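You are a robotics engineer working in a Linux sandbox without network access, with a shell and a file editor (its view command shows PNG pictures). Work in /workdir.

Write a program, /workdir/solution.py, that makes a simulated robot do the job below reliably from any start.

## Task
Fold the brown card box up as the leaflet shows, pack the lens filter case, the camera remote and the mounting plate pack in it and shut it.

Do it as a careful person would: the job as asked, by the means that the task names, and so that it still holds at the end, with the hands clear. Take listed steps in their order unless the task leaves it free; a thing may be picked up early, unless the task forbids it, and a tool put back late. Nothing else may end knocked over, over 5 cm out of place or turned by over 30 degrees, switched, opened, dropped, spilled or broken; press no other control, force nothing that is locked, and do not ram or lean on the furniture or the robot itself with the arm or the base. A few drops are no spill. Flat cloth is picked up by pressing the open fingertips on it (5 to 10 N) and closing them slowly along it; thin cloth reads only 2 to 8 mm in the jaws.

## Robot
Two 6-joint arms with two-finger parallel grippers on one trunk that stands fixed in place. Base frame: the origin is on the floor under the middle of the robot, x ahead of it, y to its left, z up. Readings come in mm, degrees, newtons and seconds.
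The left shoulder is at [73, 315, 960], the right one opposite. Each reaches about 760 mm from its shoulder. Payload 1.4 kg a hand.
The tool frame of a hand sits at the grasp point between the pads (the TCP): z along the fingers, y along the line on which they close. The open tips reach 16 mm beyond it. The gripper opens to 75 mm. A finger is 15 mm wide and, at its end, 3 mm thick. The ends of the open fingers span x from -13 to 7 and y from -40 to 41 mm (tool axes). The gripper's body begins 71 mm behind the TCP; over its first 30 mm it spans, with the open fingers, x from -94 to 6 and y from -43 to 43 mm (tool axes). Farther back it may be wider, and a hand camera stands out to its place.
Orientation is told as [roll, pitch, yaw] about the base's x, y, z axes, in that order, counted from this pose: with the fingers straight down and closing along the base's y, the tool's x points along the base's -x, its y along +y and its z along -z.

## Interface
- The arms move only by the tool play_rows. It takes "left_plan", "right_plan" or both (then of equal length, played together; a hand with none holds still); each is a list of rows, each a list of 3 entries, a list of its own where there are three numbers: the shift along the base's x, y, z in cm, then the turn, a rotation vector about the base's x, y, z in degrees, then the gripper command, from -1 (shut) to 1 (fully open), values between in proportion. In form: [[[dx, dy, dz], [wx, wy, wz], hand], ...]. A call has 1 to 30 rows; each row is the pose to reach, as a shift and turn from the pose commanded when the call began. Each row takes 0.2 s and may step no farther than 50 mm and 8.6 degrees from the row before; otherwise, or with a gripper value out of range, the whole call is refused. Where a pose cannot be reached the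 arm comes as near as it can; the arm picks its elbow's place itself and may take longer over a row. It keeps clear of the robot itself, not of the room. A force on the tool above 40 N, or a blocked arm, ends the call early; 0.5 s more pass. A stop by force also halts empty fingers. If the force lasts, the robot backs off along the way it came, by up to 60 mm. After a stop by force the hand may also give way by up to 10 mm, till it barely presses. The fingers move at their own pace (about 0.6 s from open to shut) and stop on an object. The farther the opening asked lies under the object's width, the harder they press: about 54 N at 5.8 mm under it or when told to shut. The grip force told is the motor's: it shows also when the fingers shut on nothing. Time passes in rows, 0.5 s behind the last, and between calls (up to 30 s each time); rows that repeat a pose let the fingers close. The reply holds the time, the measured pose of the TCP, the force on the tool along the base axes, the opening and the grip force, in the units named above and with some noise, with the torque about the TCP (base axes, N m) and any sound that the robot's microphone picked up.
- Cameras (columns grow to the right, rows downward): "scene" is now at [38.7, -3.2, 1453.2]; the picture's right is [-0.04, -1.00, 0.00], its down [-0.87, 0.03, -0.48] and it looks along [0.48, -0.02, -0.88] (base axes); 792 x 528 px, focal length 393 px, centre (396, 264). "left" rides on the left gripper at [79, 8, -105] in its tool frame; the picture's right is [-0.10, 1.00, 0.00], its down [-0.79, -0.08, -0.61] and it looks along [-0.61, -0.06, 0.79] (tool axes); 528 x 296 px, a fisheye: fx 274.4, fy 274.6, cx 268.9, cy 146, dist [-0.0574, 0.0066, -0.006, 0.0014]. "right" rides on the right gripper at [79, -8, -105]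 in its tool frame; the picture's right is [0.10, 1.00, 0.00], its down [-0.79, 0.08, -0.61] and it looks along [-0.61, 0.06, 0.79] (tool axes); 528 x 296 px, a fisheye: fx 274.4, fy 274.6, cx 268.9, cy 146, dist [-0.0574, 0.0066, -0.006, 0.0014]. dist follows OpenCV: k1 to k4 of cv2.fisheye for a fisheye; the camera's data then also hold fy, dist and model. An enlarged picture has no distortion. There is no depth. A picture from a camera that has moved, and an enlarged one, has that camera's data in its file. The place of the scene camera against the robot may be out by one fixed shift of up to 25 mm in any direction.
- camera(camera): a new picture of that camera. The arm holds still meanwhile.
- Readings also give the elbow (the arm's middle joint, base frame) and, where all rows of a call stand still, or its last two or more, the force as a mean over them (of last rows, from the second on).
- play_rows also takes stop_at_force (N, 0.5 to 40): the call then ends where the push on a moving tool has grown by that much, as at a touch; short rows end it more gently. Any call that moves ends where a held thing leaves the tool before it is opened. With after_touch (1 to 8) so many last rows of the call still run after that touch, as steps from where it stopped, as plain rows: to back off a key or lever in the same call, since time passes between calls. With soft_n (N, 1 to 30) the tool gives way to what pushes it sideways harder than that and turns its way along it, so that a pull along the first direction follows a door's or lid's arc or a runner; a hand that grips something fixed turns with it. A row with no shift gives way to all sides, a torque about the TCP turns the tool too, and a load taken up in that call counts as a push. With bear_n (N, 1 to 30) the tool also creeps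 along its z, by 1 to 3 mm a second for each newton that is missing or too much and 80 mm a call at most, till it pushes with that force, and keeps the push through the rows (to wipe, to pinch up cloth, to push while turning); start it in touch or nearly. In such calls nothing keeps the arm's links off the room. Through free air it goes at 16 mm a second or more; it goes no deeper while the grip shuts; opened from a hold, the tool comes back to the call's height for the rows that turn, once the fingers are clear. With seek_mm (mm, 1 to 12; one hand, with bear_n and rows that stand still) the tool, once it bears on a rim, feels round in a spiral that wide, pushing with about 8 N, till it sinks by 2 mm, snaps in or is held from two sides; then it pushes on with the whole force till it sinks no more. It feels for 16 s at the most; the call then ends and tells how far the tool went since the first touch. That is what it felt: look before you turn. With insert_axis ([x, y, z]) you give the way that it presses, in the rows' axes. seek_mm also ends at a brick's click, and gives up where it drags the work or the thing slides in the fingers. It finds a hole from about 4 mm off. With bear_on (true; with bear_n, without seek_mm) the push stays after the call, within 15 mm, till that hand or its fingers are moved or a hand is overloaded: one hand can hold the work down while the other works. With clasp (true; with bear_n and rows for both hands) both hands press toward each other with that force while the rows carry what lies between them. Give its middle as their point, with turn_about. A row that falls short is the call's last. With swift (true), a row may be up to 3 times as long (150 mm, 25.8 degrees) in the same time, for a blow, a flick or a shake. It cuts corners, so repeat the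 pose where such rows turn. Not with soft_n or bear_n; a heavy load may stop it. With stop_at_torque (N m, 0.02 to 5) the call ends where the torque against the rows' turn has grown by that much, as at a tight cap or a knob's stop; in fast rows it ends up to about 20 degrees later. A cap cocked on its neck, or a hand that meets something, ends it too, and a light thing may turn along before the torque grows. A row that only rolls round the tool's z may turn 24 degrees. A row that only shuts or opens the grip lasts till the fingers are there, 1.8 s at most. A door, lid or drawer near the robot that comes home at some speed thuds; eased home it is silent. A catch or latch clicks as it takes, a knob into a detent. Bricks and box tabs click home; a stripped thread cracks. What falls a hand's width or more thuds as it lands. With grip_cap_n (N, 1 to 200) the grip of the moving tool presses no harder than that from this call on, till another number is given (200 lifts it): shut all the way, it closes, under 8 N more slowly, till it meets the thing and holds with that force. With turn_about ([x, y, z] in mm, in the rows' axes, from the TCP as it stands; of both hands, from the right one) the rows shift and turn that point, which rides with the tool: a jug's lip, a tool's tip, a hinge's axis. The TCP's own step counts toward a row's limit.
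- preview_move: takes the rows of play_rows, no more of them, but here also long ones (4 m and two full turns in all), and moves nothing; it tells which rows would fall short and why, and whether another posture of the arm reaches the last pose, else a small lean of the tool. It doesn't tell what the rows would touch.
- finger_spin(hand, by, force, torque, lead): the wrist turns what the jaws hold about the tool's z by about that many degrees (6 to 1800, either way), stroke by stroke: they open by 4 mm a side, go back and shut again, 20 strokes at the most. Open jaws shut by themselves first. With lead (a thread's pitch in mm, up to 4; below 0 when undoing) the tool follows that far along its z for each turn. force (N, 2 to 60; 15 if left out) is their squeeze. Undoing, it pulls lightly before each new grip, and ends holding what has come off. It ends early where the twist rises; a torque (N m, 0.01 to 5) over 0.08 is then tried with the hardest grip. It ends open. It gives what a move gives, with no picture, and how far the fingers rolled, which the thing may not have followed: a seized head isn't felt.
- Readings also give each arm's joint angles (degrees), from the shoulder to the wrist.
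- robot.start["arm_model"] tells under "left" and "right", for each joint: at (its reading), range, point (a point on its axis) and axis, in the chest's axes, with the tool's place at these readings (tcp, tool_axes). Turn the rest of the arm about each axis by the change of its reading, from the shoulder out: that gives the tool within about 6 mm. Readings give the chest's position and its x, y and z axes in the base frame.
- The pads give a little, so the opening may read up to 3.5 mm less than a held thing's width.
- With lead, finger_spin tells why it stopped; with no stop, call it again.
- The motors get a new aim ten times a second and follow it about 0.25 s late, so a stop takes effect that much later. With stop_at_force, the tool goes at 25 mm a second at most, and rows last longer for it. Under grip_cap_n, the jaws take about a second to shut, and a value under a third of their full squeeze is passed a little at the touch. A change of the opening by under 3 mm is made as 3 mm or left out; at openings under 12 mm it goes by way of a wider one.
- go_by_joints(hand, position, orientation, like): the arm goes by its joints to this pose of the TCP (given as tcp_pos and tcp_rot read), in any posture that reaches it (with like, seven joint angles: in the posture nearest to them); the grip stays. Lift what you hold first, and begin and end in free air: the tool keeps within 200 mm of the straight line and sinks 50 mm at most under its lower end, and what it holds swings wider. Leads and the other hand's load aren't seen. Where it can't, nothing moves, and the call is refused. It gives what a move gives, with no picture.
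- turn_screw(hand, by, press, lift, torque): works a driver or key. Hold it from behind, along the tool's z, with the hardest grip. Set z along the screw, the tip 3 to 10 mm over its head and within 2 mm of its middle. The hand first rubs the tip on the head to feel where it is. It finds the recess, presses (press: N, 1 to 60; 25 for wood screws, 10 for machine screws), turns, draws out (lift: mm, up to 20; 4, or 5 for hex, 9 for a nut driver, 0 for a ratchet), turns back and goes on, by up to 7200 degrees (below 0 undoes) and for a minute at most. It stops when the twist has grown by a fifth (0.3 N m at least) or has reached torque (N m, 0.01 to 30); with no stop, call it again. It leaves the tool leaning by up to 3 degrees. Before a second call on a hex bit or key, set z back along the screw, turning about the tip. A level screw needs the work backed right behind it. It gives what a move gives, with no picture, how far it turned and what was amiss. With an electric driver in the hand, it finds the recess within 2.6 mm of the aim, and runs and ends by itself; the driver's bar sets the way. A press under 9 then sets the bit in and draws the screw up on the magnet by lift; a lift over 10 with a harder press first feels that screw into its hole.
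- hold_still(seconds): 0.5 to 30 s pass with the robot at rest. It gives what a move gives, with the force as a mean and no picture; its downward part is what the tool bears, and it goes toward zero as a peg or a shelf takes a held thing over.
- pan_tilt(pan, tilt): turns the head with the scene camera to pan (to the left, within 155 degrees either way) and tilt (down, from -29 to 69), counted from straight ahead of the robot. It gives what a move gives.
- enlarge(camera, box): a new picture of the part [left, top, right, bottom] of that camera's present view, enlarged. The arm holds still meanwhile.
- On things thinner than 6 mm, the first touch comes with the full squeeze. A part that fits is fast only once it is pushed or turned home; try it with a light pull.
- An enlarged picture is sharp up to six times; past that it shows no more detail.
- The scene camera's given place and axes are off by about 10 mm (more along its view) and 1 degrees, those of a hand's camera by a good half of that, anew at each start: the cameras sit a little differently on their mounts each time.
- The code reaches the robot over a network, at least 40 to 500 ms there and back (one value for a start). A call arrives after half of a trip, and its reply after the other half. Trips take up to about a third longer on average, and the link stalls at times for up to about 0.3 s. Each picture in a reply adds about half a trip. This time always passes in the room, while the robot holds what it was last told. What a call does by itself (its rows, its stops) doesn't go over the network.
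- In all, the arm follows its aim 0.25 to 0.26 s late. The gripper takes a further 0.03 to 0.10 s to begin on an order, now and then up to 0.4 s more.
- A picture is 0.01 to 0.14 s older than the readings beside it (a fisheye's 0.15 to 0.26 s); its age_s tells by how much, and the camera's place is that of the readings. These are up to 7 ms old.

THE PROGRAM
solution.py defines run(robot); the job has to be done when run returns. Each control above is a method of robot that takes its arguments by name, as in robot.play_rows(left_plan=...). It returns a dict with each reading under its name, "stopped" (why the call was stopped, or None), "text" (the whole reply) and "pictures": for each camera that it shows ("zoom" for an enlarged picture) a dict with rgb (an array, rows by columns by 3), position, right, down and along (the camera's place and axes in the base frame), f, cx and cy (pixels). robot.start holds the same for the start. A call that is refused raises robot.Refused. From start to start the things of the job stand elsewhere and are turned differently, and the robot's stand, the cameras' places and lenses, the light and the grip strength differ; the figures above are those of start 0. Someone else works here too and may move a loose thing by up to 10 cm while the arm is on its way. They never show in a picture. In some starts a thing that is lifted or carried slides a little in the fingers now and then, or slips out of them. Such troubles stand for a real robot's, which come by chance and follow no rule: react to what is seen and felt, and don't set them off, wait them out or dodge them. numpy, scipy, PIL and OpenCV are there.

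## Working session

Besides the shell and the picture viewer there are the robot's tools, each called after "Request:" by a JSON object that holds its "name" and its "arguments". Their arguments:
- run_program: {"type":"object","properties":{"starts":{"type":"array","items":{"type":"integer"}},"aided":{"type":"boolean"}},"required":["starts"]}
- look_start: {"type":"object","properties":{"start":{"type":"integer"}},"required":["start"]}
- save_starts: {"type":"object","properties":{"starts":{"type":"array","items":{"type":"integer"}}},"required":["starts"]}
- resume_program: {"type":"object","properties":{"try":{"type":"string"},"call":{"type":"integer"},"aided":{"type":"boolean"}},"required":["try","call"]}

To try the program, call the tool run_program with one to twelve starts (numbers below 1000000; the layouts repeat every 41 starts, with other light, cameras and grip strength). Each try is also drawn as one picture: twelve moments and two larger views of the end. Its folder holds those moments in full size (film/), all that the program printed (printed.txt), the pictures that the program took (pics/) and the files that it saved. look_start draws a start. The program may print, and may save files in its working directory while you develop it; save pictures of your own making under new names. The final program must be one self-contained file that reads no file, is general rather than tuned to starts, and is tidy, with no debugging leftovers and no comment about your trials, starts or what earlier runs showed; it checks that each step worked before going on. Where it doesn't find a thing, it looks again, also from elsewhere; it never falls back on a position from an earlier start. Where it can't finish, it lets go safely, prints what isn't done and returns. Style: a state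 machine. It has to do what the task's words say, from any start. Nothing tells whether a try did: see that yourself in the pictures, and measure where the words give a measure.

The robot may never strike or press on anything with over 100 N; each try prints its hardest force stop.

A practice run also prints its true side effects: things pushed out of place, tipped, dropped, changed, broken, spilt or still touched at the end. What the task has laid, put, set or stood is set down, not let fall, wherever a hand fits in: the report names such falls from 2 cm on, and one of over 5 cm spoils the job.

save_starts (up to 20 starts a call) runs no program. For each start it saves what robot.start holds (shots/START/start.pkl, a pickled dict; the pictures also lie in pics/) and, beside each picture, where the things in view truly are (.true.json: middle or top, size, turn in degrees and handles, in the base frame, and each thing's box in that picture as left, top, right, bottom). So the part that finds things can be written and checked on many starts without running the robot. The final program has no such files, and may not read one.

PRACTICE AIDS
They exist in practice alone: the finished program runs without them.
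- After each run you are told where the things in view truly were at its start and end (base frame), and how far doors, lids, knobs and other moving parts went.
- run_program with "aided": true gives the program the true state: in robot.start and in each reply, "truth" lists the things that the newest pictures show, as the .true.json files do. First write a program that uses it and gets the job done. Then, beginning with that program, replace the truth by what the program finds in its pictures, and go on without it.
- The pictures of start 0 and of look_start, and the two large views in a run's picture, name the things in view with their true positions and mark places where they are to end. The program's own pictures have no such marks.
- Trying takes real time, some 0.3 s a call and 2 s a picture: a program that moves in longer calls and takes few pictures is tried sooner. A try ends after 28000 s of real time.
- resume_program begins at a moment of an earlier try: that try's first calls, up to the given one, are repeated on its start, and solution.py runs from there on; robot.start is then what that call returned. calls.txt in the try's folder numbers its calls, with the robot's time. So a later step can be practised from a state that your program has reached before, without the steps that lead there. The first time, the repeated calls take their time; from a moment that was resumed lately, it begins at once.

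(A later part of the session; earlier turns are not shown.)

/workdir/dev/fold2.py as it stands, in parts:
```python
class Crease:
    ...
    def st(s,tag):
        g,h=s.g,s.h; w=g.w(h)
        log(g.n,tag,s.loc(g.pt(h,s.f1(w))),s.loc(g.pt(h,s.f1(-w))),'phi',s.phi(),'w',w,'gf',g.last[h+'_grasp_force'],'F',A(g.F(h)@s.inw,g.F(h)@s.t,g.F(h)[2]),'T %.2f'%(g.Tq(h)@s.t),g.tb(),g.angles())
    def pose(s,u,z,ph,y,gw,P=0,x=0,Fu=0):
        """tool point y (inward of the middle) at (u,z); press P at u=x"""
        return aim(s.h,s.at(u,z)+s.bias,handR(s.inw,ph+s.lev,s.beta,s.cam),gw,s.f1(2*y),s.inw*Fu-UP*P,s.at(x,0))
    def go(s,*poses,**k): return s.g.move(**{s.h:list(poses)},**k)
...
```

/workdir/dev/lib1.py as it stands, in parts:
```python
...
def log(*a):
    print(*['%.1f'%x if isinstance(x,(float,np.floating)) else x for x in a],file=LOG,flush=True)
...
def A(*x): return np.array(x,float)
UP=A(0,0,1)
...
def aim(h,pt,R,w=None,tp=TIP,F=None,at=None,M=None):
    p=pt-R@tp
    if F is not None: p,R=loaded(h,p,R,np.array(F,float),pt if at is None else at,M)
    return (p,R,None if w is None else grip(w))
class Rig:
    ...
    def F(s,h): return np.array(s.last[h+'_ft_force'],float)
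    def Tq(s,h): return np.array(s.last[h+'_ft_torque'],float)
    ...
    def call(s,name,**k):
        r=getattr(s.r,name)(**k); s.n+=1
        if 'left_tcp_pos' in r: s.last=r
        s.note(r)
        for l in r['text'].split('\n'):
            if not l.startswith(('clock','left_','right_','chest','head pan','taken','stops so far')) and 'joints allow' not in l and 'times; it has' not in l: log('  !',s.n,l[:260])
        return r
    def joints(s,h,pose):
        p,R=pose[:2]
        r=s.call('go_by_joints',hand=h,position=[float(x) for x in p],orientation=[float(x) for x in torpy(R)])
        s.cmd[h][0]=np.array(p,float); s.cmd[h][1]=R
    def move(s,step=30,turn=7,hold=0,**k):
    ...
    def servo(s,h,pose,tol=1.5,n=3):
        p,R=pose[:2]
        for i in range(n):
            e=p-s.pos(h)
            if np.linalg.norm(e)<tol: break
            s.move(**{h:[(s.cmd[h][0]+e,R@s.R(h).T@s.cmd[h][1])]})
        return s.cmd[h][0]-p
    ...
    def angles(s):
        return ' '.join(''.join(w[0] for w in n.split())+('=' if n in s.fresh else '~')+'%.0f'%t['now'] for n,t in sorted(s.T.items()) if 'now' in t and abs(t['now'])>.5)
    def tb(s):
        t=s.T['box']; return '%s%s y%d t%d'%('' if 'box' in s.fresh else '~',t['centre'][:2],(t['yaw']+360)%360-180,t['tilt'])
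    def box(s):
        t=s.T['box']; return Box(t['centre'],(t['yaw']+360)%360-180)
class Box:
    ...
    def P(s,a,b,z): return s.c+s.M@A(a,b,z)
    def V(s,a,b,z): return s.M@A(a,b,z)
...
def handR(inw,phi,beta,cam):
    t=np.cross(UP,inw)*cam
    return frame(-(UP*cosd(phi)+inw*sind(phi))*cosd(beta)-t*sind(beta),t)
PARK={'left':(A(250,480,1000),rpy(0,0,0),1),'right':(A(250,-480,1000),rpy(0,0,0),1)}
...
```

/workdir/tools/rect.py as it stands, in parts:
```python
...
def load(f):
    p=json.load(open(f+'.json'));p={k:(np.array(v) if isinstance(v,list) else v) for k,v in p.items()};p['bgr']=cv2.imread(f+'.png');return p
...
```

View /workdir/view/leaf.png

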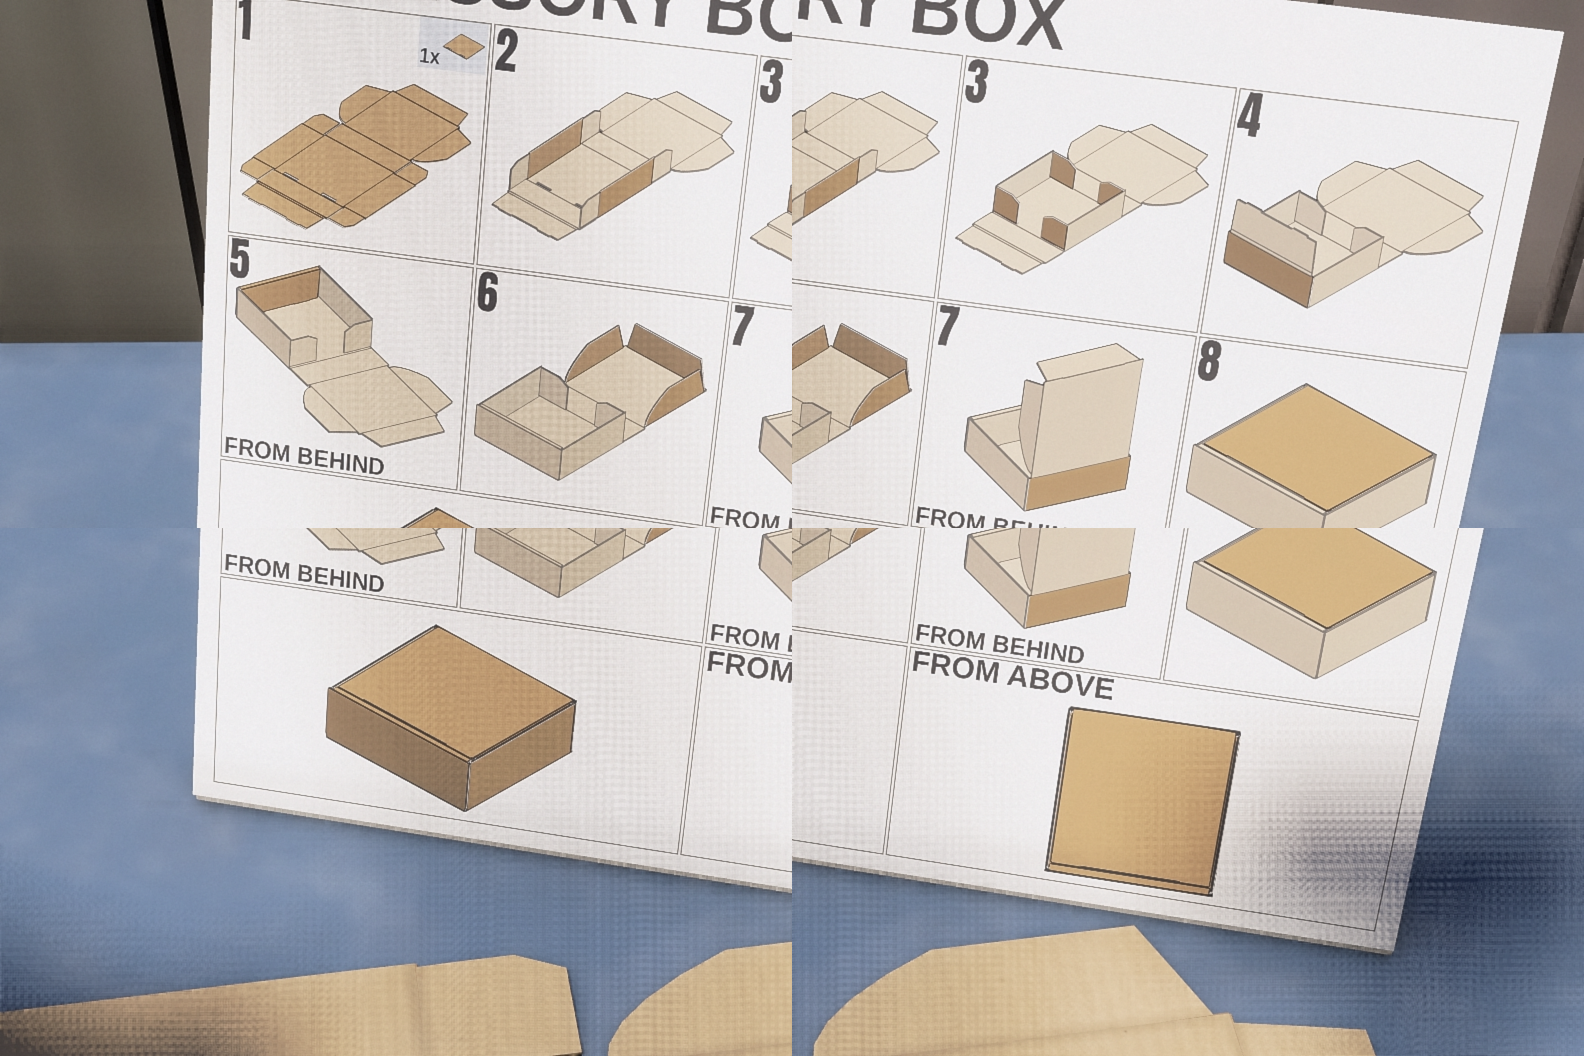

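View /workdir/start0/pics/000_scene.png

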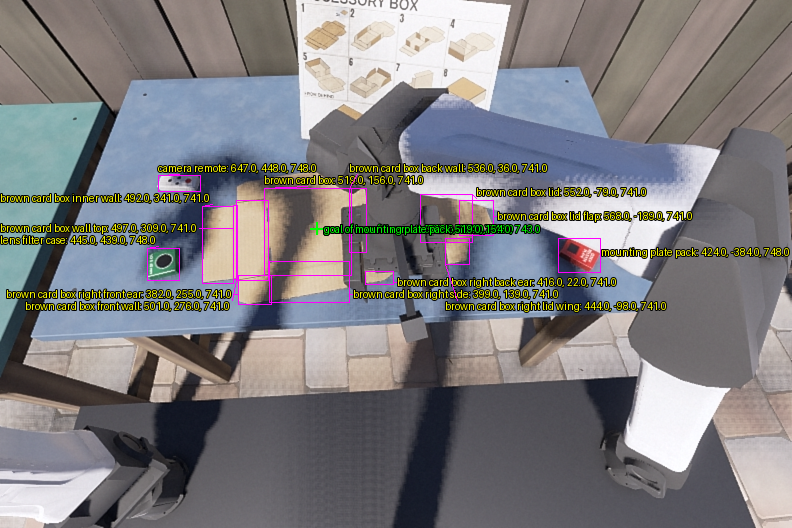

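```bash
cd /workdir; cat > dev/fold4.py <<'EOF'
def drag(g,B,T):
    pts={'left':(-20,110),'right':(-20,-200)}
    R={'left':handR(A(1,0,0),0,20,1),'right':handR(A(1,0,0),0,20,-1)}
    def at(X,z,P=0,fr=0):
        out={}
        for h in pts:
            d=T.P(*pts[h],0)-B.P(*pts[h],0); d=d/max(np.linalg.norm(d),15)
            out[h]=[aim(h,X.P(*pts[h],z),R[h],0,F=-UP*P+d*fr)]
        return out
    for h in pts: g.joints(h,at(B,60)[h][0])
    g.move(**at(B,12),hold=1)
    g.move(**at(B,3,5),step=10)
    g.move(**at(T,3,5,2.3),step=15)
    g.move(**at(T,3,3),step=15)
    g.move(**at(T,12),step=8); g.move(**at(T,80))
    log('drag',g.tb())
def place(g,T):
    for i in range(4):
        B=g.box()
        if np.linalg.norm(B.c-T.c)<12 and abs(B.yaw-T.yaw)<3: break
        drag(g,B,T)
def cop(s):
    g=s.g; return -(g.Tq(s.h)@s.t+.016*g.F(s.h)@s.inw)/g.F(s.h)[2]*1000
def pry(s,P=15,cap=15,Fu=1.5,top=36,turn=4):
    g=s.g; L=s.L; s.bias=A(0,0,0); s.lev=0
    w=min(75,L+24); d=(w-L)/2+1
    g.joints(s.h,s.pose(d,70,-2,w/2,w))
    s.go(s.pose(d,13,-2,w/2,w),hold=1)
    s.bias=g.servo(s.h,s.pose(d,13,-2,w/2,w),n=2)
    ph=-3.
    s.go(s.pose(d,3,ph,w/2,w,2,d-w/2),s.pose(d,3,ph,w/2,w,P,d-w/2),step=12)
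    def level(u,w,n,ph):
        gain=.07; last=0
        for i in range(n):
            x=cop(s)
            if -14<x<8: break
            if x*last<0: gain*=.6
            last=x; ph+=(-3-x)*gain
            s.go(s.pose(u,3,ph,w/2,w,P,u-w/2))
        s.st('level %d %.0f'%(i,cop(s)))
        return ph
    ph=level(d,w,5,ph)
    u=(d+4)/2; w=L+4
    s.go(s.pose(u,3,ph,w/2,w,P,u-w/2),grip_cap_n=30,hold=2)
    ph=level(u,w,3,ph)
    s.lev=ph; u=2
    s.go(s.pose(u,3,1,w/2,L+.5,P,u-15,Fu),s.pose(u,3,5,w/2,L+.5,P,u,Fu),s.pose(u,3,9,w/2,L+.5,P,u+8,Fu),s.pose(u,3,top,w/2,L-3,P,u+18,Fu),turn=turn,grip_cap_n=cap); s.st('top')
    held=g.last[s.h+'_grasp_force']>4; th=g.T[s.name]['now']
    s.go(s.pose(u,3,top-8,w/2,75,6,u),s.pose(u,11,10,37.5,75),s.pose(u,70,0,37.5,75),step=20,turn=6); s.st('free')
    return held,int(th)
PANELS=(('right side',(-91.6,0),(1,0),59,30,-1),('left side',(91.6,0),(-1,0),59,30,1),('left lid wing',(87,-255),(-1,0),47,0,1),('right lid wing',(-87,-255),(1,0),47,0,-1),('lid flap',(0,-323.7),(0,1),50,0,1))
def crease(g,name,h='right'):
    _,pt,inw,L,beta,cam=[p for p in PANELS if p[0]==name][0]; B=g.box()
    return Crease(g,h,B.P(*pt,0),B.V(*inw,0),L,beta,cam,name)
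EOF
cat > dev/e9.py <<'EOF'
def run(robot):
    g=Rig(robot); out=[]
    try:
        place(g,Box((445,0),-18))
        g.joints('left',PARK['left'])
        for p in PANELS:
            res=[]
            for k in range(2):
                g.call('camera',camera='scene'); log(p[0]); res.append(pry(crease(g,p[0])))
                if res[-1][1]>30: break
            out.append([r[1] for r in res])
        g.joints('right',PARK['right']); g.call('camera',camera='scene')
    except robot.Refused as e: log('REFUSED',e)
    print(out,g.angles())
EOF
cat dev/lib1.py dev/fold2.py dev/fold4.py dev/e9.py > solution.py
python3 - <<'EOF'
import json,glob
for s in range(40):
    t=json.load(open(glob.glob(f'/workdir/shots/{s}/pics/*scene.true.json')[0]))
    t=t if isinstance(t,list) else t.get('things',t)
    b=[x for x in t if x['name']=='brown card box']
    if b: print(s,b[0]['centre'][:2],(b[0]['yaw']+360)%360-180,end=' | ')
EOF
```

```text
0 [519.0, 156.0] 8.0 | 1 [521.0, 148.0] 14.0 | 2 [503.0, 108.0] -7.0 | 3 [505.0, -41.0] -17.0 | 4 [389.0, 118.0] -5.0 | 5 [410.0, 126.0] -31.0 | 6 [336.0, 125.0] -3.0 | 7 [405.0, 128.0] -24.0 | 8 [361.0, -64.0] -165.0 | 9 [420.0, 140.0] -8.0 | 10 [500.0, 165.0] -31.0 | 11 [480.0, 114.0] 1.0 | 12 [434.0, 69.0] 12.0 | 13 [382.0, 173.0] -2.0 | 14 [355.0, 134.0] 10.0 | 15 [357.0, 23.0] 15.0 | 16 [405.0, 115.0] 0.0 | 17 [449.0, -8.0] -17.0 | 18 [487.0, 263.0] -33.0 | 19 [342.0, 105.0] -18.0 | 20 [403.0, 108.0] -9.0 | 21 [463.0, 163.0] -8.0 | 22 [472.0, 70.0] 7.0 | 23 [440.0, 11.0] -3.0 | 24 [399.0, 17.0] 10.0 | 25 [484.0, 116.0] -1.0 | 26 [365.0, 184.0] 16.0 | 27 [377.0, 47.0] -11.0 | 28 [390.0, 158.0] -14.0 | 29 [397.0, 16.0] -10.0 | 30 [421.0, 76.0] -13.0 | 31 [404.0, 88.0] -34.0 | 32 [508.0, -26.0] -13.0 | 33 [468.0, 83.0] -10.0 | 34 [487.0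, 70.0] 3.0 | 35 [478.0, 124.0] -10.0 | 36 [486.0, 35.0] 4.0 | 37 [441.0, 19.0] -13.0 | 38 [532.0, 36.0] 7.0 | 39 [366.0, 176.0] -11.0 | 
```

Request:
{"name": "run_program", "arguments": {"starts": [12,27,30], "aided": true}}

```text
start 12: the program ran to its end; ended at 153 s after 114 calls; force stops 0; side effects: none; picture: runs/021_start12/film.png
truly, at the start (base frame, mm): brown card box middle [434.0, 69.0, 741.0], turned -168.0 degrees; lens filter case middle [501.0, 413.0, 748.0], turned -25.0 degrees; brown card box inside top [434.0, 67.0, 743.0], turned -168.0 degrees; camera remote middle [324.0, 364.0, 748.0], turned -174.0 degrees; mounting plate pack middle [344.0, -522.0, 748.0], turned 126.0 degrees; brown card box right front ear middle [291.0, 158.0, 741.0], turned to -0.0 degrees (shut 90.0, open 0.0); brown card box wall top middle [401.0, 219.0, 741.0], turned to -0.0 degrees (shut 90.0, open 0.0); brown card box front wall middle [408.0, 187.0, 741.0], turned to -0.0 degrees (shut 90.0, open 0.0); brown card box inner wall middle [394.0, 251.0, 741.0], turned to -0.0 degrees (shut 90.0, open 0.0); brown card box right back ear middle [341.0, -72.0, 741.0], turned to 0.0 degrees (shut 90.0, open 0.0); brown card box right side middle [316.0, 43.0, 741.0], turned to -0.0 degrees (shut 90.0, open 0.0); brown card box left front ear middle [527.0, 209.0, 741.0], turned to -0.0 degrees (shut 90.0, open 0.0); brown card box back wall middle [460.0, -50.0, 741.0], turned to -0.0 degrees (shut 90.0, open 0.0); brown card box right lid wing middle [378.0, -190.0, 741.0], turned to 0.0 degrees (shut 90.0, open 0.0); brown card box left side middle [552.0, 94.0, 741.0], turned to 0.0 degrees (shut 90.0, open 0.0); brown card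 box lid middle [485.0, -163.0, 741.0], turned to 0.0 degrees (shut 90.0, open 0.0)
truly, at the end (base frame, mm): brown card box middle [437.0, 4.0, 742.0], turned 165.0 degrees; lens filter case middle [501.0, 413.0, 748.0], turned -25.0 degrees; brown card box inside top [437.0, 2.0, 743.0], turned 165.0 degrees; camera remote middle [324.0, 364.0, 748.0], turned -174.0 degrees; mounting plate pack middle [344.0, -522.0, 748.0], turned 126.0 degrees; brown card box lid flap middle [345.0, -331.0, 746.0], turned to 11.1 degrees (shut 90.0, open 0.0); brown card box right lid wing middle [268.0, -199.0, 747.0], turned to 13.4 degrees (shut 90.0, open 0.0); brown card box lid middle [374.0, -225.0, 741.0], turned to 0.0 degrees (shut 90.0, open 0.0); brown card box left lid wing middle [479.0, -257.0, 746.0], turned to 11.3 degrees (shut 90.0, open 0.0); brown card box right front ear middle [353.0, 150.0, 748.0], turned to 0.1 degrees (shut 90.0, open 0.0)
truly, parts that move: brown card box right front ear turns from 90 (shut) to 0 (open) degrees: -0 at the start, -0 to 0.1 on the way, 0.1 at the end; brown card box wall top turns from 90 (shut) to 0 (open) degrees: -0 at the start, -0 to 0.2 on the way, 0.1 at the end; brown card box front wall turns from 90 (shut) to 0 (open) degrees: -0 at the start, -0 to 0.3 on the way, -0 at the end; brown card box inner wall turns from 90 (shut) to 0 (open) degrees: -0 at the start, -0 to 0.1 on the way, 0 at the end; brown card box right back ear turns from 90 (shut) to 0 (open) degrees: 0 at the start, 0 to 0.1 on the way, 0.1 at the end; brown card box right side turns from 90 (shut) to 0 (open) degrees: -0 at the start, -0 to 36 on the way, 12 at the end; brown card box left front ear turns from 90 (shut) to 0 (open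) degrees: -0 at the start, -0 to 0.3 on the way, 0.2 at the end; brown card box back wall turns from 90 (shut) to 0 (open) degrees: -0 at the start, -0.2 to 0.1 on the way, -0 at the end
[[36], [0, 0], [34], [35], [34]] llw=11 lf=11 rlw=13 rs~12

start 27: the program crashed; ended at 27 s after 23 calls; force stops 1, the hardest at 40 N; side effects: none; picture: runs/021_start27/film.png
truly, at the start (base frame, mm): brown card box middle [377.0, 47.0, 741.0], turned 169.0 degrees; lens filter case middle [515.0, 429.0, 748.0], turned -109.0 degrees; brown card box inside top [377.0, 46.0, 743.0], turned 169.0 degrees; camera remote middle [286.0, 415.0, 748.0], turned 89.0 degrees; mounting plate pack middle [282.0, -368.0, 748.0], turned 92.0 degrees; brown card box lid flap middle [311.0, -295.0, 741.0], turned to 0.0 degrees (shut 90.0, open 0.0); brown card box right front ear middle [281.0, 186.0, 741.0], turned to -0.0 degrees (shut 90.0, open 0.0); brown card box wall top middle [406.0, 199.0, 741.0], turned to -0.0 degrees (shut 90.0, open 0.0); brown card box inner wall middle [412.0, 231.0, 741.0], turned to -0.0 degrees (shut 90.0, open 0.0); brown card box front wall middle [400.0, 166.0, 741.0], turned to -0.0 degrees (shut 90.0, open 0.0); brown card box lid middle [332.0, -186.0, 741.0], turned to 0.0 degrees (shut 90.0, open 0.0); brown card box left lid wing middle [440.0, -210.0, 741.0], turned to 0.0 degrees (shut 90.0, open 0.0); brown card box right side middle [258.0, 70.0, 741.0], turned to -0.0 degrees (shut 90.0, open 0.0); brown card box right lid wing middle [223.0, -169.0, 741.0], turned to 0.0 degrees (shut 90.0, open 0.0); brown card box left front ear middle [518.0, 140.0, 741.0], turned to -0.0 degrees (shut 90.0, open 0.0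); brown card box left side middle [496.0, 24.0, 741.0], turned to 0.0 degrees (shut 90.0, open 0.0)
truly, at the end (base frame, mm): brown card box middle [441.0, 8.0, 741.0], turned 163.0 degrees; lens filter case middle [515.0, 429.0, 748.0], turned -109.0 degrees; brown card box inside top [441.0, 6.0, 743.0], turned 163.0 degrees; camera remote middle [286.0, 415.0, 748.0], turned 89.0 degrees; mounting plate pack middle [282.0, -369.0, 748.0], turned 91.0 degrees; brown card box right side middle [326.0, 43.0, 742.0], turned to 0.5 degrees (shut 90.0, open 0.0); brown card box right back ear middle [291.0, -69.0, 742.0], turned to 0.1 degrees (shut 90.0, open 0.0); brown card box right front ear middle [360.0, 156.0, 742.0], turned to 0.2 degrees (shut 90.0, open 0.0); brown card box back wall middle [406.0, -108.0, 741.0], turned to 0.0 degrees (shut 90.0, open 0.0); brown card box front wall middle [477.0, 124.0, 742.0], turned to 0.1 degrees (shut 90.0, open 0.0); brown card box wall top middle [487.0, 155.0, 742.0], turned to 0.2 degrees (shut 90.0, open 0.0); brown card box right lid wing middle [265.0, -190.0, 742.0], turned to 0.2 degrees (shut 90.0, open 0.0); brown card box inner wall middle [496.0, 186.0, 742.0], turned to 0.0 degrees (shut 90.0, open 0.0); brown card box left side middle [557.0, -28.0, 742.0], turned to 0.0 degrees (shut 90.0, open 0.0); brown card box lid middle [371.0, -219.0, 741.0], turned to -0.0 degrees (shut 90.0, open 0.0); brown card box left back ear middle [522.0, -140.0, 742.0], turned to 0.0 degrees (shut 90.0, open 0.0)
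truly, parts that move: brown card box lid flap turns from 90 (shut) to 0 (open) degrees: 0 at the start, 0 to 0.2 on the way, 0.2 at the end; brown card box right front ear turns from 90 (shut) to 0 (open) degrees: -0 at the start, -0 to 0.2 on the way, 0.2 at the end; brown card box wall top turns from 90 (shut) to 0 (open) degrees: -0 at the start, -0 to 0.2 on the way, 0.2 at the end; brown card box inner wall turns from 90 (shut) to 0 (open) degrees: -0 at the start, -0 to -0 on the way, 0 at the end; brown card box front wall turns from 90 (shut) to 0 (open) degrees: -0 at the start, -0 to 0.1 on the way, 0.1 at the end; brown card box lid turns from 90 (shut) to 0 (open) degrees: 0 at the start, 0 to 0 on the way, -0 at the end; brown card box left lid wing turns from 90 (shut) to 0 (open) degrees: 0 at the start, 0 to 0.2 on the way, 0.2 at the end; brown card box right side turns from 90 (shut) to 0 (open) degrees: -0 at the start, -0 to 0.5 on the way, 0.5 at the end
solution.py:201: RuntimeWarning: divide by zero encountered in scalar divide
  g=s.g; return -(g.Tq(s.h)@s.t+.016*g.F(s.h)@s.inw)/g.F(s.h)[2]*1000
solution.py:215: RuntimeWarning: invalid value encountered in scalar multiply
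  if x*last<0: gain*=.6
solution.py:15: RuntimeWarning: invalid value encountered in cos
  def cosd(x): return np.cos(np.radians(x))
solution.py:14: RuntimeWarning: invalid value encountered in sin
  def sind(x): return np.sin(np.radians(x))
Traceback (most recent call last):
  File "solution.py", line 241, in run
    g.call('camera',camera='scene'); log(p[0]); res.append(pry(crease(g,p[0])))
                                                           ~~~^^^^^^^^^^^^^^^^
  File "solution.py", line 223, in pry
    ph=level(u,w,3,ph)
  File "solution.py", line 217, in level
    s.go(s.pose(u,3,ph,w/2,w,P,u-w/2))
    ~~~~^^^^^^^^^^^^^^^^^^^^^^^^^^^^^^
  File "solution.py", line 159, in go
    def go(s,*poses,**k): return s.g.move(**{s.h:list(poses)},**k)
                                 ~~~~~~~~^^^^^^^^^^^^^^^^^^^^^^^^^
  File "solution.py", line 88, in move
    m=max(m,int(np.ceil(np.linalg.norm(t[0]-cur[h][0])/step-1e-6)),int(np.ceil(np.degrees(Rot.from_matrix(t[1]@cur[h][1].T).magnitude())/turn-1e-6)))
            ~~~^^^^^^^^^^^^^^^^^^^^^^^^^^^^^^^^^^^^^^^^^^^^^^^^^^^
ValueError: cannot convert float NaN to integer

start 30: the program ran to its end; ended at 209 s after 146 calls; force stops 0; side effects: none; picture: runs/021_start30/film.png
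truly, at the start (base frame, mm): brown card box middle [421.0, 76.0, 741.0], turned 167.0 degrees; lens filter case middle [622.0, 358.0, 748.0], turned -97.0 degrees; brown card box inside top [421.0, 75.0, 743.0], turned 167.0 degrees; camera remote middle [381.0, 396.0, 748.0], turned 38.0 degrees; mounting plate pack middle [331.0, -448.0, 748.0], turned -130.0 degrees; brown card box right front ear middle [329.0, 218.0, 741.0], turned to -0.0 degrees (shut 90.0, open 0.0); brown card box right back ear middle [277.0, -12.0, 741.0], turned to 0.0 degrees (shut 90.0, open 0.0); brown card box right lid wing middle [260.0, -134.0, 741.0], turned to 0.0 degrees (shut 90.0, open 0.0); brown card box right side middle [303.0, 103.0, 741.0], turned to -0.0 degrees (shut 90.0, open 0.0); brown card box front wall middle [448.0, 195.0, 741.0], turned to -0.0 degrees (shut 90.0, open 0.0); brown card box wall top middle [455.0, 227.0, 741.0], turned to -0.0 degrees (shut 90.0, open 0.0); brown card box back wall middle [394.0, -42.0, 741.0], turned to -0.0 degrees (shut 90.0, open 0.0); brown card box inner wall middle [462.0, 258.0, 741.0], turned to -0.0 degrees (shut 90.0, open 0.0); brown card box lid middle [369.0, -155.0, 741.0], turned to 0.0 degrees (shut 90.0, open 0.0); brown card box lid flap middle [344.0, -264.0, 741.0], turned to 0.0 degrees (shut 90.0, open 0.0); brown card box left lid wing middle [475.0, -183.0, 741.0], turned to 0.0 degrees (shut 90.0, open 0.0)
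truly, at the end (base frame, mm): brown card box middle [436.0, 17.0, 742.0], turned 162.0 degrees; lens filter case middle [622.0, 358.0, 748.0], turned -97.0 degrees; brown card box inside top [435.0, 15.0, 743.0], turned 162.0 degrees; camera remote middle [381.0, 396.0, 748.0], turned 38.0 degrees; mounting plate pack middle [331.0, -448.0, 748.0], turned -130.0 degrees; brown card box lid flap middle [328.0, -314.0, 747.0], turned to 13.3 degrees (shut 90.0, open 0.0); brown card box lid middle [362.0, -209.0, 741.0], turned to 0.0 degrees (shut 90.0, open 0.0); brown card box right lid wing middle [256.0, -178.0, 744.0], turned to 7.3 degrees (shut 90.0, open 0.0); brown card box left lid wing middle [465.0, -246.0, 746.0], turned to 11.4 degrees (shut 90.0, open 0.0); brown card box right front ear middle [358.0, 166.0, 747.0], turned to 0.1 degrees (shut 90.0, open 0.0)
truly, parts that move: brown card box right front ear turns from 90 (shut) to 0 (open) degrees: -0 at the start, -0 to 0.2 on the way, 0.1 at the end; brown card box right back ear turns from 90 (shut) to 0 (open) degrees: 0 at the start, 0 to 0.3 on the way, 0.2 at the end; brown card box right lid wing turns from 90 (shut) to 0 (open) degrees: 0 at the start, 0 to 7.3 on the way, 7.3 at the end; brown card box right side turns from 90 (shut) to 0 (open) degrees: -0 at the start, -0 to 10.2 on the way, 10.2 at the end; brown card box front wall turns from 90 (shut) to 0 (open) degrees: -0 at the start, -0 to 0.4 on the way, -0 at the end; brown card box wall top turns from 90 (shut) to 0 (open) degrees: -0 at the start, -0 to 0.3 on the way, 0.1 at the end; brown card box back wall turns from 90 (shut) to 0 (open) degrees: -0 at the start, -0.1 to 0.1 on the way, -0 at the end; brown card box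 inner wall turns from 90 (shut) to 0 (open) degrees: -0 at the start, -0 to 0.1 on the way, 0 at the end
[[0, 10], [3, 9], [1, 34], [0, 7], [36]] llw=11 ls~10 lf=13 rlw=7 rs~10
```

```bash
cd /workdir; tools/L 12 | cut -c1-170; tools/L 30| cut -c1-170; tools/L 27 | tail -8
```

```text
runs/021_start12
drag [447.0, 17.0] y-6 t0
drag [449.0, 3.0] y-13 t0
drag [449.0, 2.0] y-14 t0
drag [447.0, 2.0] y-15 t0
right side
39 level 1 -3 [ 7.  -9.5 -1.1] [-67.8  -8.3  -1.3] phi -0.2 w 74.8 gf 0.0 F [-1.  -2.3 16. ] T 0.06 [447.0, 2.0] y-15 t0 
40 level 0 7 [ 4.2 -9.5 -1. ] [-59.3  -8.7  -1.5] phi -0.4 w 63.6 gf 3.5 F [-1.2 -0.4 15.3] T -0.09 [445.0, 3.0] y-15 t0 
41 top [ 0.9 -6.8  4.5] [-45.   -5.5  37. ] phi 35.3 w 56.3 gf 4.0 F [-2.4 -3.1 18. ] T -0.54 [444.0, 3.0] y-15 t0 rs=36
42 free [ 3.7 -2.4 64.1] [-71.3  -2.2  63.8] phi -0.3 w 75.0 gf 0.0 F [ 0.4  0.5 -2. ] T -0.05 [444.0, 3.0] y-15 t0 rs=12
left side
53 level 4 -34 [12.1  6.   2.4] [-62.5   6.6  -3.6] phi -4.6 w 74.8 gf 0.0 F [ 1.7  1.  15.8] T 0.51 [444.0, 3.0] y-15 t0 rs=12
56 level 2 2 [5.1 5.3 2. ] [-57.8   5.8  -3.1] phi -4.6 w 63.1 gf 0.0 F [-0.6 -0.1 16.4] T -0.03 [445.0, 3.0] y-15 t0 rs=12
  ! 57 stopped in row 10 (right hand): the arm was blocked (hand on something outside); the commanded pose is now the measured one
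57 top [-4.9  0.2  2.9] [-51.7   0.2  33.2] phi 32.9 w 55.7 gf 0.0 F [ 0.1 -1.  -0.1] T 0.01 [445.0, 3.0] y-15 t0 rs=12
58 free [13.3  8.3 62.2] [-61.    6.9  54.1] phi -6.2 w 74.7 gf 0.1 F [2.5 1.6 1.1] T 0.03 [441.0, 4.0] y-15 t0 rs=12
left side
64 level 0 2 [12.7  4.5  1.6] [-61.7   6.   -3.8] phi -4.2 w 74.7 gf 0.2 F [ 3.   3.2 15.8] T -0.08 [441.0, 4.0] y-15 t0 rs=12
67 level 2 6 [5.5 4.2 2. ] [-57.1   5.5  -3. ] phi -4.5 w 62.8 gf 0.5 F [-1.2 -0.  15.6] T -0.07 [441.0, 4.0] y-15 t0 rs=12
  ! 68 stopped in row 10 (right hand): the arm was blocked (hand on something outside); the commanded pose is now the measured one
68 top [-3.1 -0.3  2.6] [-51.3  -0.3  33.7] phi 32.9 w 57.4 gf 0.1 F [-0.1 -0.3 -0.9] T 0.01 [441.0, 4.0] y-15 t0 rs=12
69 free [13.7  6.8 61.3] [-60.9   5.2  53. ] phi -6.3 w 75.0 gf 0.1 F [4.5 3.2 0.8] T 0.03 [438.0, 4.0] y-15 t0 rs=12
left lid wing
78 level 3 -13 [14.2  0.6  2.3] [-57.6   0.6  -3.8] phi -4.9 w 72.0 gf 0.1 F [ 3.3  1.1 15.2] T 0.15 [438.0, 4.0] y-15 t0 rs=12
82 level 2 11 [ 1.8 -0.8  1.9] [-48.9  -0.8  -3.1] phi -5.6 w 50.9 gf 0.1 F [ 0.9 -0.1 15.1] T -0.18 [438.0, 5.0] y-15 t0 rs=12
83 top [ 0.8 -1.6 -3.1] [-41.   -2.   19.5] phi 28.4 w 47.5 gf 17.3 F [-3.  -1.3 12.2] T -0.36 [438.0, 5.0] y-15 t0 llw=34 rs=12
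84 free [ 1.1  0.9 68.9] [-73.4   1.1  59.9] phi -6.9 w 75.0 gf 0.1 F [4.  1.5 0.5] T 0.01 [437.0, 6.0] y-16 t0 llw=11 rs=12
right lid wing
95 level 4 36 [ 9.6 -2.6 -1.7] [-60.2  -2.  -20.2] phi -14.8 w 72.2 gf 1.7 F [1.8 0.4 6.5] T -0.26 [437.0, 6.0] y-16 t0 llw=11 rs=12
99 level 2 18 [ 3.2 -2.7 -2.2] [-44.7  -2.6 -20.8] phi -21.2 w 51.4 gf 2.1 F [ 2.6 -1.3  9.5] T -0.21 [437.0, 6.0] y-16 t0 llw=11 rs=12
  ! 100 stopped in row 9 (right hand): the held thing left the tool; the commanded pose is now the measured one
100 top [-5.  -2.5  4.2] [-48.4  -2.3  14.2] phi 13.0 w 44.5 gf 3.6 F [-1.1  0.1  0.5] T -0.16 [436.0, 5.0] y-16 t0 llw=11 rlw=35 rs=12
101 free [ 2.7 -0.5 69. ] [-65.7  -0.5  39.3] phi -23.5 w 74.6 gf 0.0 F [ 0.7 -0.3 -1.5] T 0.01 [438.0, 5.0] y-15 t0 llw=11 rlw=13 rs=12
lid flap
107 level 1 -2 [13.4  1.9  1.5] [-60.8   1.7  -0.5] phi -1.6 w 74.2 gf 0.0 F [ 0.4  0.4 14.7] T 0.03 [438.0, 5.0] y-15 t0 llw=11 rlw=13 rs=12
110 level 2 -14 [3.2 1.6 1.8] [-50.9   1.8  -0.8] phi -2.7 w 54.2 gf 2.9 F [ 0.1 -0.5 16.2] T 0.22 [437.0, 3.0] y-15 t0 llw=11 rlw=13 rs=12
111 top [-2.6  0.5  3.8] [-43.1   0.1  28.8] phi 31.7 w 47.7 gf 8.6 F [-3.1  1.1 14.6] T -0.39 [437.0, 3.0] y-15 t0 llw=11 lf=34 rlw=13 rs=12
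112 free [ 2.5  2.8 65.5] [-72.   3.  60.] phi -4.2 w 74.7 gf 0.1 F [ 0.2 -0.  -0.3] T -0.01 [437.0, 4.0] y-15 t0 llw=11 lf=11 rlw=13 rs=12
runs/021_start30
drag [441.0, 28.0] y-15 t0
drag [444.0, 12.0] y-16 t0
drag [445.0, 9.0] y-16 t0
right side
31 level 1 -4 [ 4.  -1.8  9.3] [-70.1  -2.8   3. ] phi -4.9 w 74.4 gf 0.0 F [-0.9 -3.7 23.7] T 0.10 [445.0, 9.0] y-16 t0 
32 level 0 5 [ 1.9 -2.5  8.6] [-61.6  -3.2   3. ] phi -5.0 w 63.8 gf 5.1 F [-1.8 -3.4 22.3] T -0.07 [443.0, 9.0] y-16 t0 
33 top [ 3.7 -3.6  2.9] [-45.5  -2.2  31.2] phi 29.8 w 56.8 gf 0.1 F [-1.2 -1.  15.4] T -0.28 [443.0, 10.0] y-16 t0 
34 free [ 3.2  0.8 66.7] [-71.4   1.   59.6] phi -5.5 w 74.9 gf 0.2 F [ 1.2  1.8 -0.5] T 0.02 [443.0, 10.0] y-16 t0 
right side
40 level 1 -4 [ 5.7 -1.8  9.3] [-68.5  -2.5   3. ] phi -4.9 w 74.5 gf 0.0 F [-0.2 -4.2 23.5] T 0.09 [443.0, 10.0] y-16 t0 
41 level 0 1 [ 2.3 -2.3  9.1] [-61.   -2.7   3.4] phi -5.1 w 63.6 gf 4.4 F [-0.3 -3.2 23.1] T -0.01 [441.0, 11.0] y-17 t0 
42 top [ 0.2 -2.4  3. ] [-48.5  -2.   31.7] phi 30.5 w 56.5 gf 0.0 F [-0.5 -0.7 13.1] T -0.18 [440.0, 11.0] y-17 t0 rs=10
43 free [ 2.  -1.5 65.6] [-72.6  -1.3  58.1] phi -5.7 w 75.0 gf 0.0 F [ 0.5  0.5 -2.1] T 0.04 [440.0, 11.0] y-17 t0 rs=10
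left side
52 level 4 -2 [13.2  2.2  1.5] [-61.4   1.7   2.3] phi 0.6 w 74.6 gf 0.1 F [-1.  -0.6 15.6] T 0.05 [440.0, 11.0] y-17 t0 rs=10
56 level 2 16 [6.3 1.9 1.4] [-56.2   1.7   1.6] phi 0.3 w 62.5 gf 0.0 F [-2.   0.  15.6] T -0.22 [439.0, 11.0] y-17 t0 rs=10
57 top [6.4 0.8 6. ] [-39.2  -0.2  38.1] phi 35.1 w 55.8 gf 0.0 F [ 3.8  3.  20.7] T -0.56 [439.0, 11.0] y-17 t0 ls=3 rs=10
58 free [ 4.2 -0.4 67.3] [-70.6  -0.7  68. ] phi 0.5 w 74.8 gf 0.0 F [5.7 4.2 0.3] T 0.06 [439.0, 11.0] y-17 t0 ls=3 rs=10
left side
69 level 4 27 [13.2  3.8  1.6] [-61.4   3.3   2.5] phi 0.7 w 74.6 gf 0.1 F [-3.1 -2.2 14.3] T -0.34 [439.0, 11.0] y-17 t0 ls=3 rs=10
72 level 2 3 [6.2 2.9 1.8] [-56.8   2.7   2.1] phi 0.3 w 63.0 gf 0.1 F [-2.5 -1.4 14.6] T -0.01 [438.0, 11.0] y-17 t0 ls=4 rs=10
73 top [5.9 2.3 6.3] [-39.6   1.2  37.9] phi 34.8 w 55.4 gf 0.0 F [ 2.2  2.1 19.7] T -0.46 [438.0, 11.0] y-17 t0 ls=10 rs=10
74 free [ 2.5  0.9 68.7] [-72.5   0.6  69.5] phi 0.6 w 75.0 gf 0.1 F [4.9 4.3 0.1] T -0.01 [438.0, 11.0] y-17 t0 ls=10 rs=10
left lid wing
80 level 1 -6 [16.4 -0.4  2.2] [-55.4  -0.1   0.7] phi -1.2 w 71.8 gf 0.1 F [-0.6 -0.6 17. ] T 0.11 [438.0, 11.0] y-17 t0 ls=10 rs=10
84 level 2 -24 [ 1.8 -2.5  2.8] [-48.8  -2.6   0.7] phi -2.4 w 50.6 gf 0.1 F [-0.  -1.4 16.3] T 0.39 [436.0, 13.0] y-17 t0 ls=10 rs=10
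85 top [ 2.1 -2.4  5.8] [-35.7  -2.3  29.2] phi 31.8 w 44.5 gf 0.0 F [ 1.5  0.3 19.9] T -0.38 [436.0, 13.0] y-17 t0 llw=1 ls=10 rs=10
86 free [ 6.4  0.1 68. ] [-68.4   0.   62.9] phi -3.9 w 75.0 gf 0.1 F [-1.8 -1.8 -0.5] T 0.04 [436.0, 13.0] y-17 t0 llw=1 ls=10 rs=10
left lid wing
97 level 4 -34 [14.5 -0.7  2.4] [-57.2  -0.3   0.6] phi -1.4 w 71.8 gf 0.1 F [ 1.3 -1.2 17. ] T 0.55 [436.0, 13.0] y-17 t0 llw=1 ls=10 rs=10
101 level 2 -26 [ 1.4 -3.2  2.7] [-49.3  -3.1   0.5] phi -2.5 w 50.8 gf 0.1 F [ 0.3 -0.6 15.3] T 0.40 [436.0, 14.0] y-18 t0 llw=3 ls=10 rs=10
102 top [ 1.8 -3.3  5.7] [-39.1  -3.   30.5] phi 31.3 w 47.8 gf 13.2 F [ 2.7 -0.3 20.7] T -0.73 [436.0, 14.0] y-18 t0 llw=34 ls=10 rs=10
103 free [ 1.8  0.1 69.5] [-72.6   0.   65.1] phi -3.4 w 74.6 gf 0.0 F [ 2.8  1.8 -0.5] T 0.04 [436.0, 14.0] y-18 t0 llw=11 ls=10 rs=10
right lid wing
110 level 2 5 [12.   0.1  6. ] [-59.3   0.4   1.1] phi -3.9 w 71.4 gf 0.0 F [-2.5  1.7 21.1] T -0.06 [436.0, 14.0] y-18 t0 llw=11 ls=10 rs=10
112 level 1 1 [6.7 0.1 6. ] [-46.9   0.1   1.7] phi -4.5 w 53.8 gf 13.1 F [-1.9  1.1 23.8] T 0.00 [435.0, 14.0] y-18 t0 llw=11 ls=10 rs=10
113 top [ 3.8 -2.9  2.4] [-35.7  -3.2  24.2] phi 28.9 w 45.1 gf 0.1 F [-2.3 -1.5 14.2] T -0.24 [435.0, 14.0] y-18 t0 llw=11 ls=10 rs=10
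114 free [ 2.2 -1.7 64.6] [-72.5  -1.6  57.3] phi -5.6 w 75.0 gf 0.0 F [ 0.7 -0.6  0. ] T 0.03 [435.0, 14.0] y-18 t0 llw=11 ls=10 rs=10
right lid wing
122 level 2 -1 [14.5  3.2  6.4] [-57.1   3.6   1.5] phi -3.9 w 71.8 gf 0.0 F [-0.3 -0.1 21.4] T 0.03 [435.0, 14.0] y-18 t0 llw=11 ls=10 rs=10
125 level 2 -12 [5.3 3.4 6. ] [-47.3   3.4   1.7] phi -4.7 w 52.8 gf 3.6 F [-0.9 -0.7 21.4] T 0.27 [434.0, 14.0] y-18 t0 llw=11 ls=10 rlw=1 rs=10
126 top [2.1 0.7 2.3] [-35.5   0.4  23.4] phi 29.4 w 43.1 gf 0.1 F [-1.6 -1.3 14.1] T -0.21 [435.0, 14.0] y-18 t0 llw=11 ls=10 rlw=7 rs=10
127 free [ 3.8  2.8 67.1] [-70.9   2.9  60.2] phi -5.3 w 75.0 gf 0.0 F [-0.8 -1.  -0.2] T 0.01 [435.0, 14.0] y-18 t0 llw=11 ls=10 rlw=7 rs=10
lid flap
138 level 4 -11 [13.3 -2.  -1.2] [-61.5  -1.6   0.6] phi 1.4 w 74.8 gf 0.1 F [-0.3  1.3 11.1] T 0.13 [435.0, 14.0] y-18 t0 llw=11 ls=10 rlw=7 rs=10
142 level 2 -7 [ 4.  -1.9 -0.7] [-50.2  -1.9  -0.3] phi 0.5 w 54.2 gf 1.6 F [-1.4 -0.9 13.2] T 0.11 [436.0, 16.0] y-18 t0 llw=11 ls=10 lf=1 rlw=7 rs=10
143 top [ 2.2 -5.5  6.8] [-37.2  -5.4  34.2] phi 34.8 w 48.0 gf 5.7 F [-0.8 -0.9 17.6] T -0.46 [436.0, 16.0] y-18 t0 llw=11 ls=10 lf=36 rlw=7 rs=10
144 free [ 1.5  3.1 66.1] [-73.5   3.   65.9] phi -0.1 w 75.0 gf 0.1 F [ 0.7 -1.1 -0.5] T 0.03 [436.0, 17.0] y-18 t0 llw=11 ls=10 lf=13 rlw=7 rs=10
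runs/021_start27
drag [432.0, 13.0] y-16 t0
drag [442.0, 6.0] y-17 t0
right side
22 level 0 0 [ 5.9 -2.9  8. ] [-68.7  -3.    4.7] phi -2.5 w 74.7 gf 0.1 F [-2.  -2.  22.7] T 0.02 [442.0, 6.0] y-17 t0 
  ! 23 stopped in row 2 (right hand): the force on the tool passed its limit at 40 N (the readings are from after the stop); the commanded pose is now the measured one
```

```bash
cd /workdir; sed -n 50,58p runs/021_start12/calls.txt | cut -c1-150; cat > dev/e10.py <<'EOF'
def run(robot):
    g=Rig(robot); g.call('camera',camera='right'); g.call('enlarge',camera='right',box=[150,110,390,270])
    print(g.tb())
EOF
cat dev/lib1.py dev/fold2.py dev/fold4.py dev/e10.py > solution.py
```

```text
50 67.2 s play_rows
51 68.1 s play_rows
52 69.0 s play_rows
53 69.9 s play_rows
54 71.2 s play_rows
55 72.1 s play_rows
56 73.0 s play_rows
57 76.2 s play_rows
58 78.8 s play_rows
```

Request:
{"name": "resume_program", "arguments": {"try": "021_start12", "call": 53, "aided": true}}

```text
start 12: the program ran to its end; ended at 71 s after 2 calls; force stops 0; side effects: gear box is still touched; picture: runs/022_start12/film.png
truly, at the start (base frame, mm): brown card box middle [434.0, 69.0, 741.0], turned -168.0 degrees; lens filter case middle [501.0, 413.0, 748.0], turned -25.0 degrees; brown card box inside top [434.0, 67.0, 743.0], turned -168.0 degrees; camera remote middle [324.0, 364.0, 748.0], turned -174.0 degrees; mounting plate pack middle [344.0, -522.0, 748.0], turned 126.0 degrees; brown card box right front ear middle [291.0, 158.0, 741.0], turned to -0.0 degrees (shut 90.0, open 0.0); brown card box wall top middle [401.0, 219.0, 741.0], turned to -0.0 degrees (shut 90.0, open 0.0); brown card box front wall middle [408.0, 187.0, 741.0],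 turned to -0.0 degrees (shut 90.0, open 0.0); brown card box inner wall middle [394.0, 251.0, 741.0], turned to -0.0 degrees (shut 90.0, open 0.0); brown card box right back ear middle [341.0, -72.0, 741.0], turned to 0.0 degrees (shut 90.0, open 0.0); brown card box right side middle [316.0, 43.0, 741.0], turned to -0.0 degrees (shut 90.0, open 0.0); brown card box left front ear middle [527.0, 209.0, 741.0], turned to -0.0 degrees (shut 90.0, open 0.0); brown card box back wall middle [460.0, -50.0, 741.0], turned to -0.0 degrees (shut 90.0, open 0.0); brown card box right lid wing middle [378.0, -190.0, 741.0], turned to 0.0 degrees (shut 90.0, open 0.0); brown card box left side middle [552.0, 94.0, 741.0], turned to 0.0 degrees (shut 90.0, open 0.0); brown card box lid middle [485.0, -163.0, 741.0], turned to 0.0 degrees (shut 90.0, open 0.0)
truly, at the end (base frame, mm): brown card box middle [444.0, 3.0, 741.0], turned 165.0 degrees; lens filter case middle [501.0, 413.0, 748.0], turned -25.0 degrees; brown card box inside top [444.0, 1.0, 743.0], turned 165.0 degrees; camera remote middle [324.0, 364.0, 748.0], turned -174.0 degrees; mounting plate pack middle [344.0, -522.0, 748.0], turned 126.0 degrees; brown card box left side middle [561.0, -29.0, 742.0], turned to 0.1 degrees (shut 90.0, open 0.0); brown card box left back ear middle [530.0, -142.0, 742.0], turned to 0.1 degrees (shut 90.0, open 0.0); brown card box left front ear middle [592.0, 85.0, 742.0], turned to 0.1 degrees (shut 90.0, open 0.0); brown card box back wall middle [413.0, -114.0, 742.0], turned to 0.0 degrees (shut 90.0, open 0.0); brown card box front wall middle [476.0, 120.0, 742.0], turned to 0.1 degrees (shut 90.0, open 0.0); brown card box wall top middle [485.0, 152.0, 742.0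], turned to 0.2 degrees (shut 90.0, open 0.0); brown card box inner wall middle [493.0, 183.0, 742.0], turned to 0.0 degrees (shut 90.0, open 0.0); folding leaflet middle [776.0, -103.0, 873.0], turned -103.0 degrees; brown card box left lid wing middle [488.0, -258.0, 742.0], turned to 0.2 degrees (shut 90.0, open 0.0); brown card box right side middle [328.0, 35.0, 748.0], turned to 12.0 degrees (shut 90.0, open 0.0); brown card box lid middle [382.0, -226.0, 742.0], turned to -0.0 degrees (shut 90.0, open 0.0)
truly, parts that move: brown card box right front ear turns from 90 (shut) to 0 (open) degrees: -0 at the start, -0 to 0.1 on the way, 0.1 at the end; brown card box wall top turns from 90 (shut) to 0 (open) degrees: -0 at the start, -0 to 0.2 on the way, 0.2 at the end; brown card box front wall turns from 90 (shut) to 0 (open) degrees: -0 at the start, -0 to 0.1 on the way, 0.1 at the end; brown card box inner wall turns from 90 (shut) to 0 (open) degrees: -0 at the start, -0 to 0.1 on the way, 0 at the end; brown card box right back ear turns from 90 (shut) to 0 (open) degrees: 0 at the start, 0 to 0.1 on the way, 0.1 at the end; brown card box right side turns from 90 (shut) to 0 (open) degrees: -0 at the start, -0 to 36 on the way, 12 at the end; brown card box left front ear turns from 90 (shut) to 0 (open) degrees: -0 at the start, -0 to 0.1 on the way, 0.1 at the end; brown card box back wall turns from 90 (shut) to 0 (open) degrees: -0 at the start, -0 to 0.1 on the way, 0 at the end
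[444.0, 3.0] y-15 t0
```

```bash
cd /workdir; ls runs/022_start12/pics | tail -8; python3 - <<'EOF'
import cv2,glob,numpy as np
fs=sorted(glob.glob('/workdir/runs/022_start12/pics/*.png'))
print(fs[-3:])
a=cv2.imread([f for f in fs if 'right' in f][-1]); b=cv2.imread([f for f in fs if 'zoom' in f][-1])
a=cv2.resize(a,(792,444)); cv2.imwrite('/workdir/view/a.png',np.vstack([a,b]))
EOF
```

```text
067_right.json
067_right.png
068_zoom.json
068_zoom.png
['/workdir/runs/022_start12/pics/067_right.png', '/workdir/runs/022_start12/pics/068_zoom.png']Traceback (most recent call last):
  File "<stdin>", line 5, in <module>
    return _nx.concatenate(arrs, 0, dtype=dtype, casting=casting)
           ~~~~~~~~~~~~~~~^^^^^^^^^^^^^^^^^^^^^^^^^^^^^^^^^^^^^^^
ValueError: all the input array dimensions except for the concatenation axis must match exactly, but along dimension 1, the array at index 0 has size 792 and the array at index 1 has size 528
```

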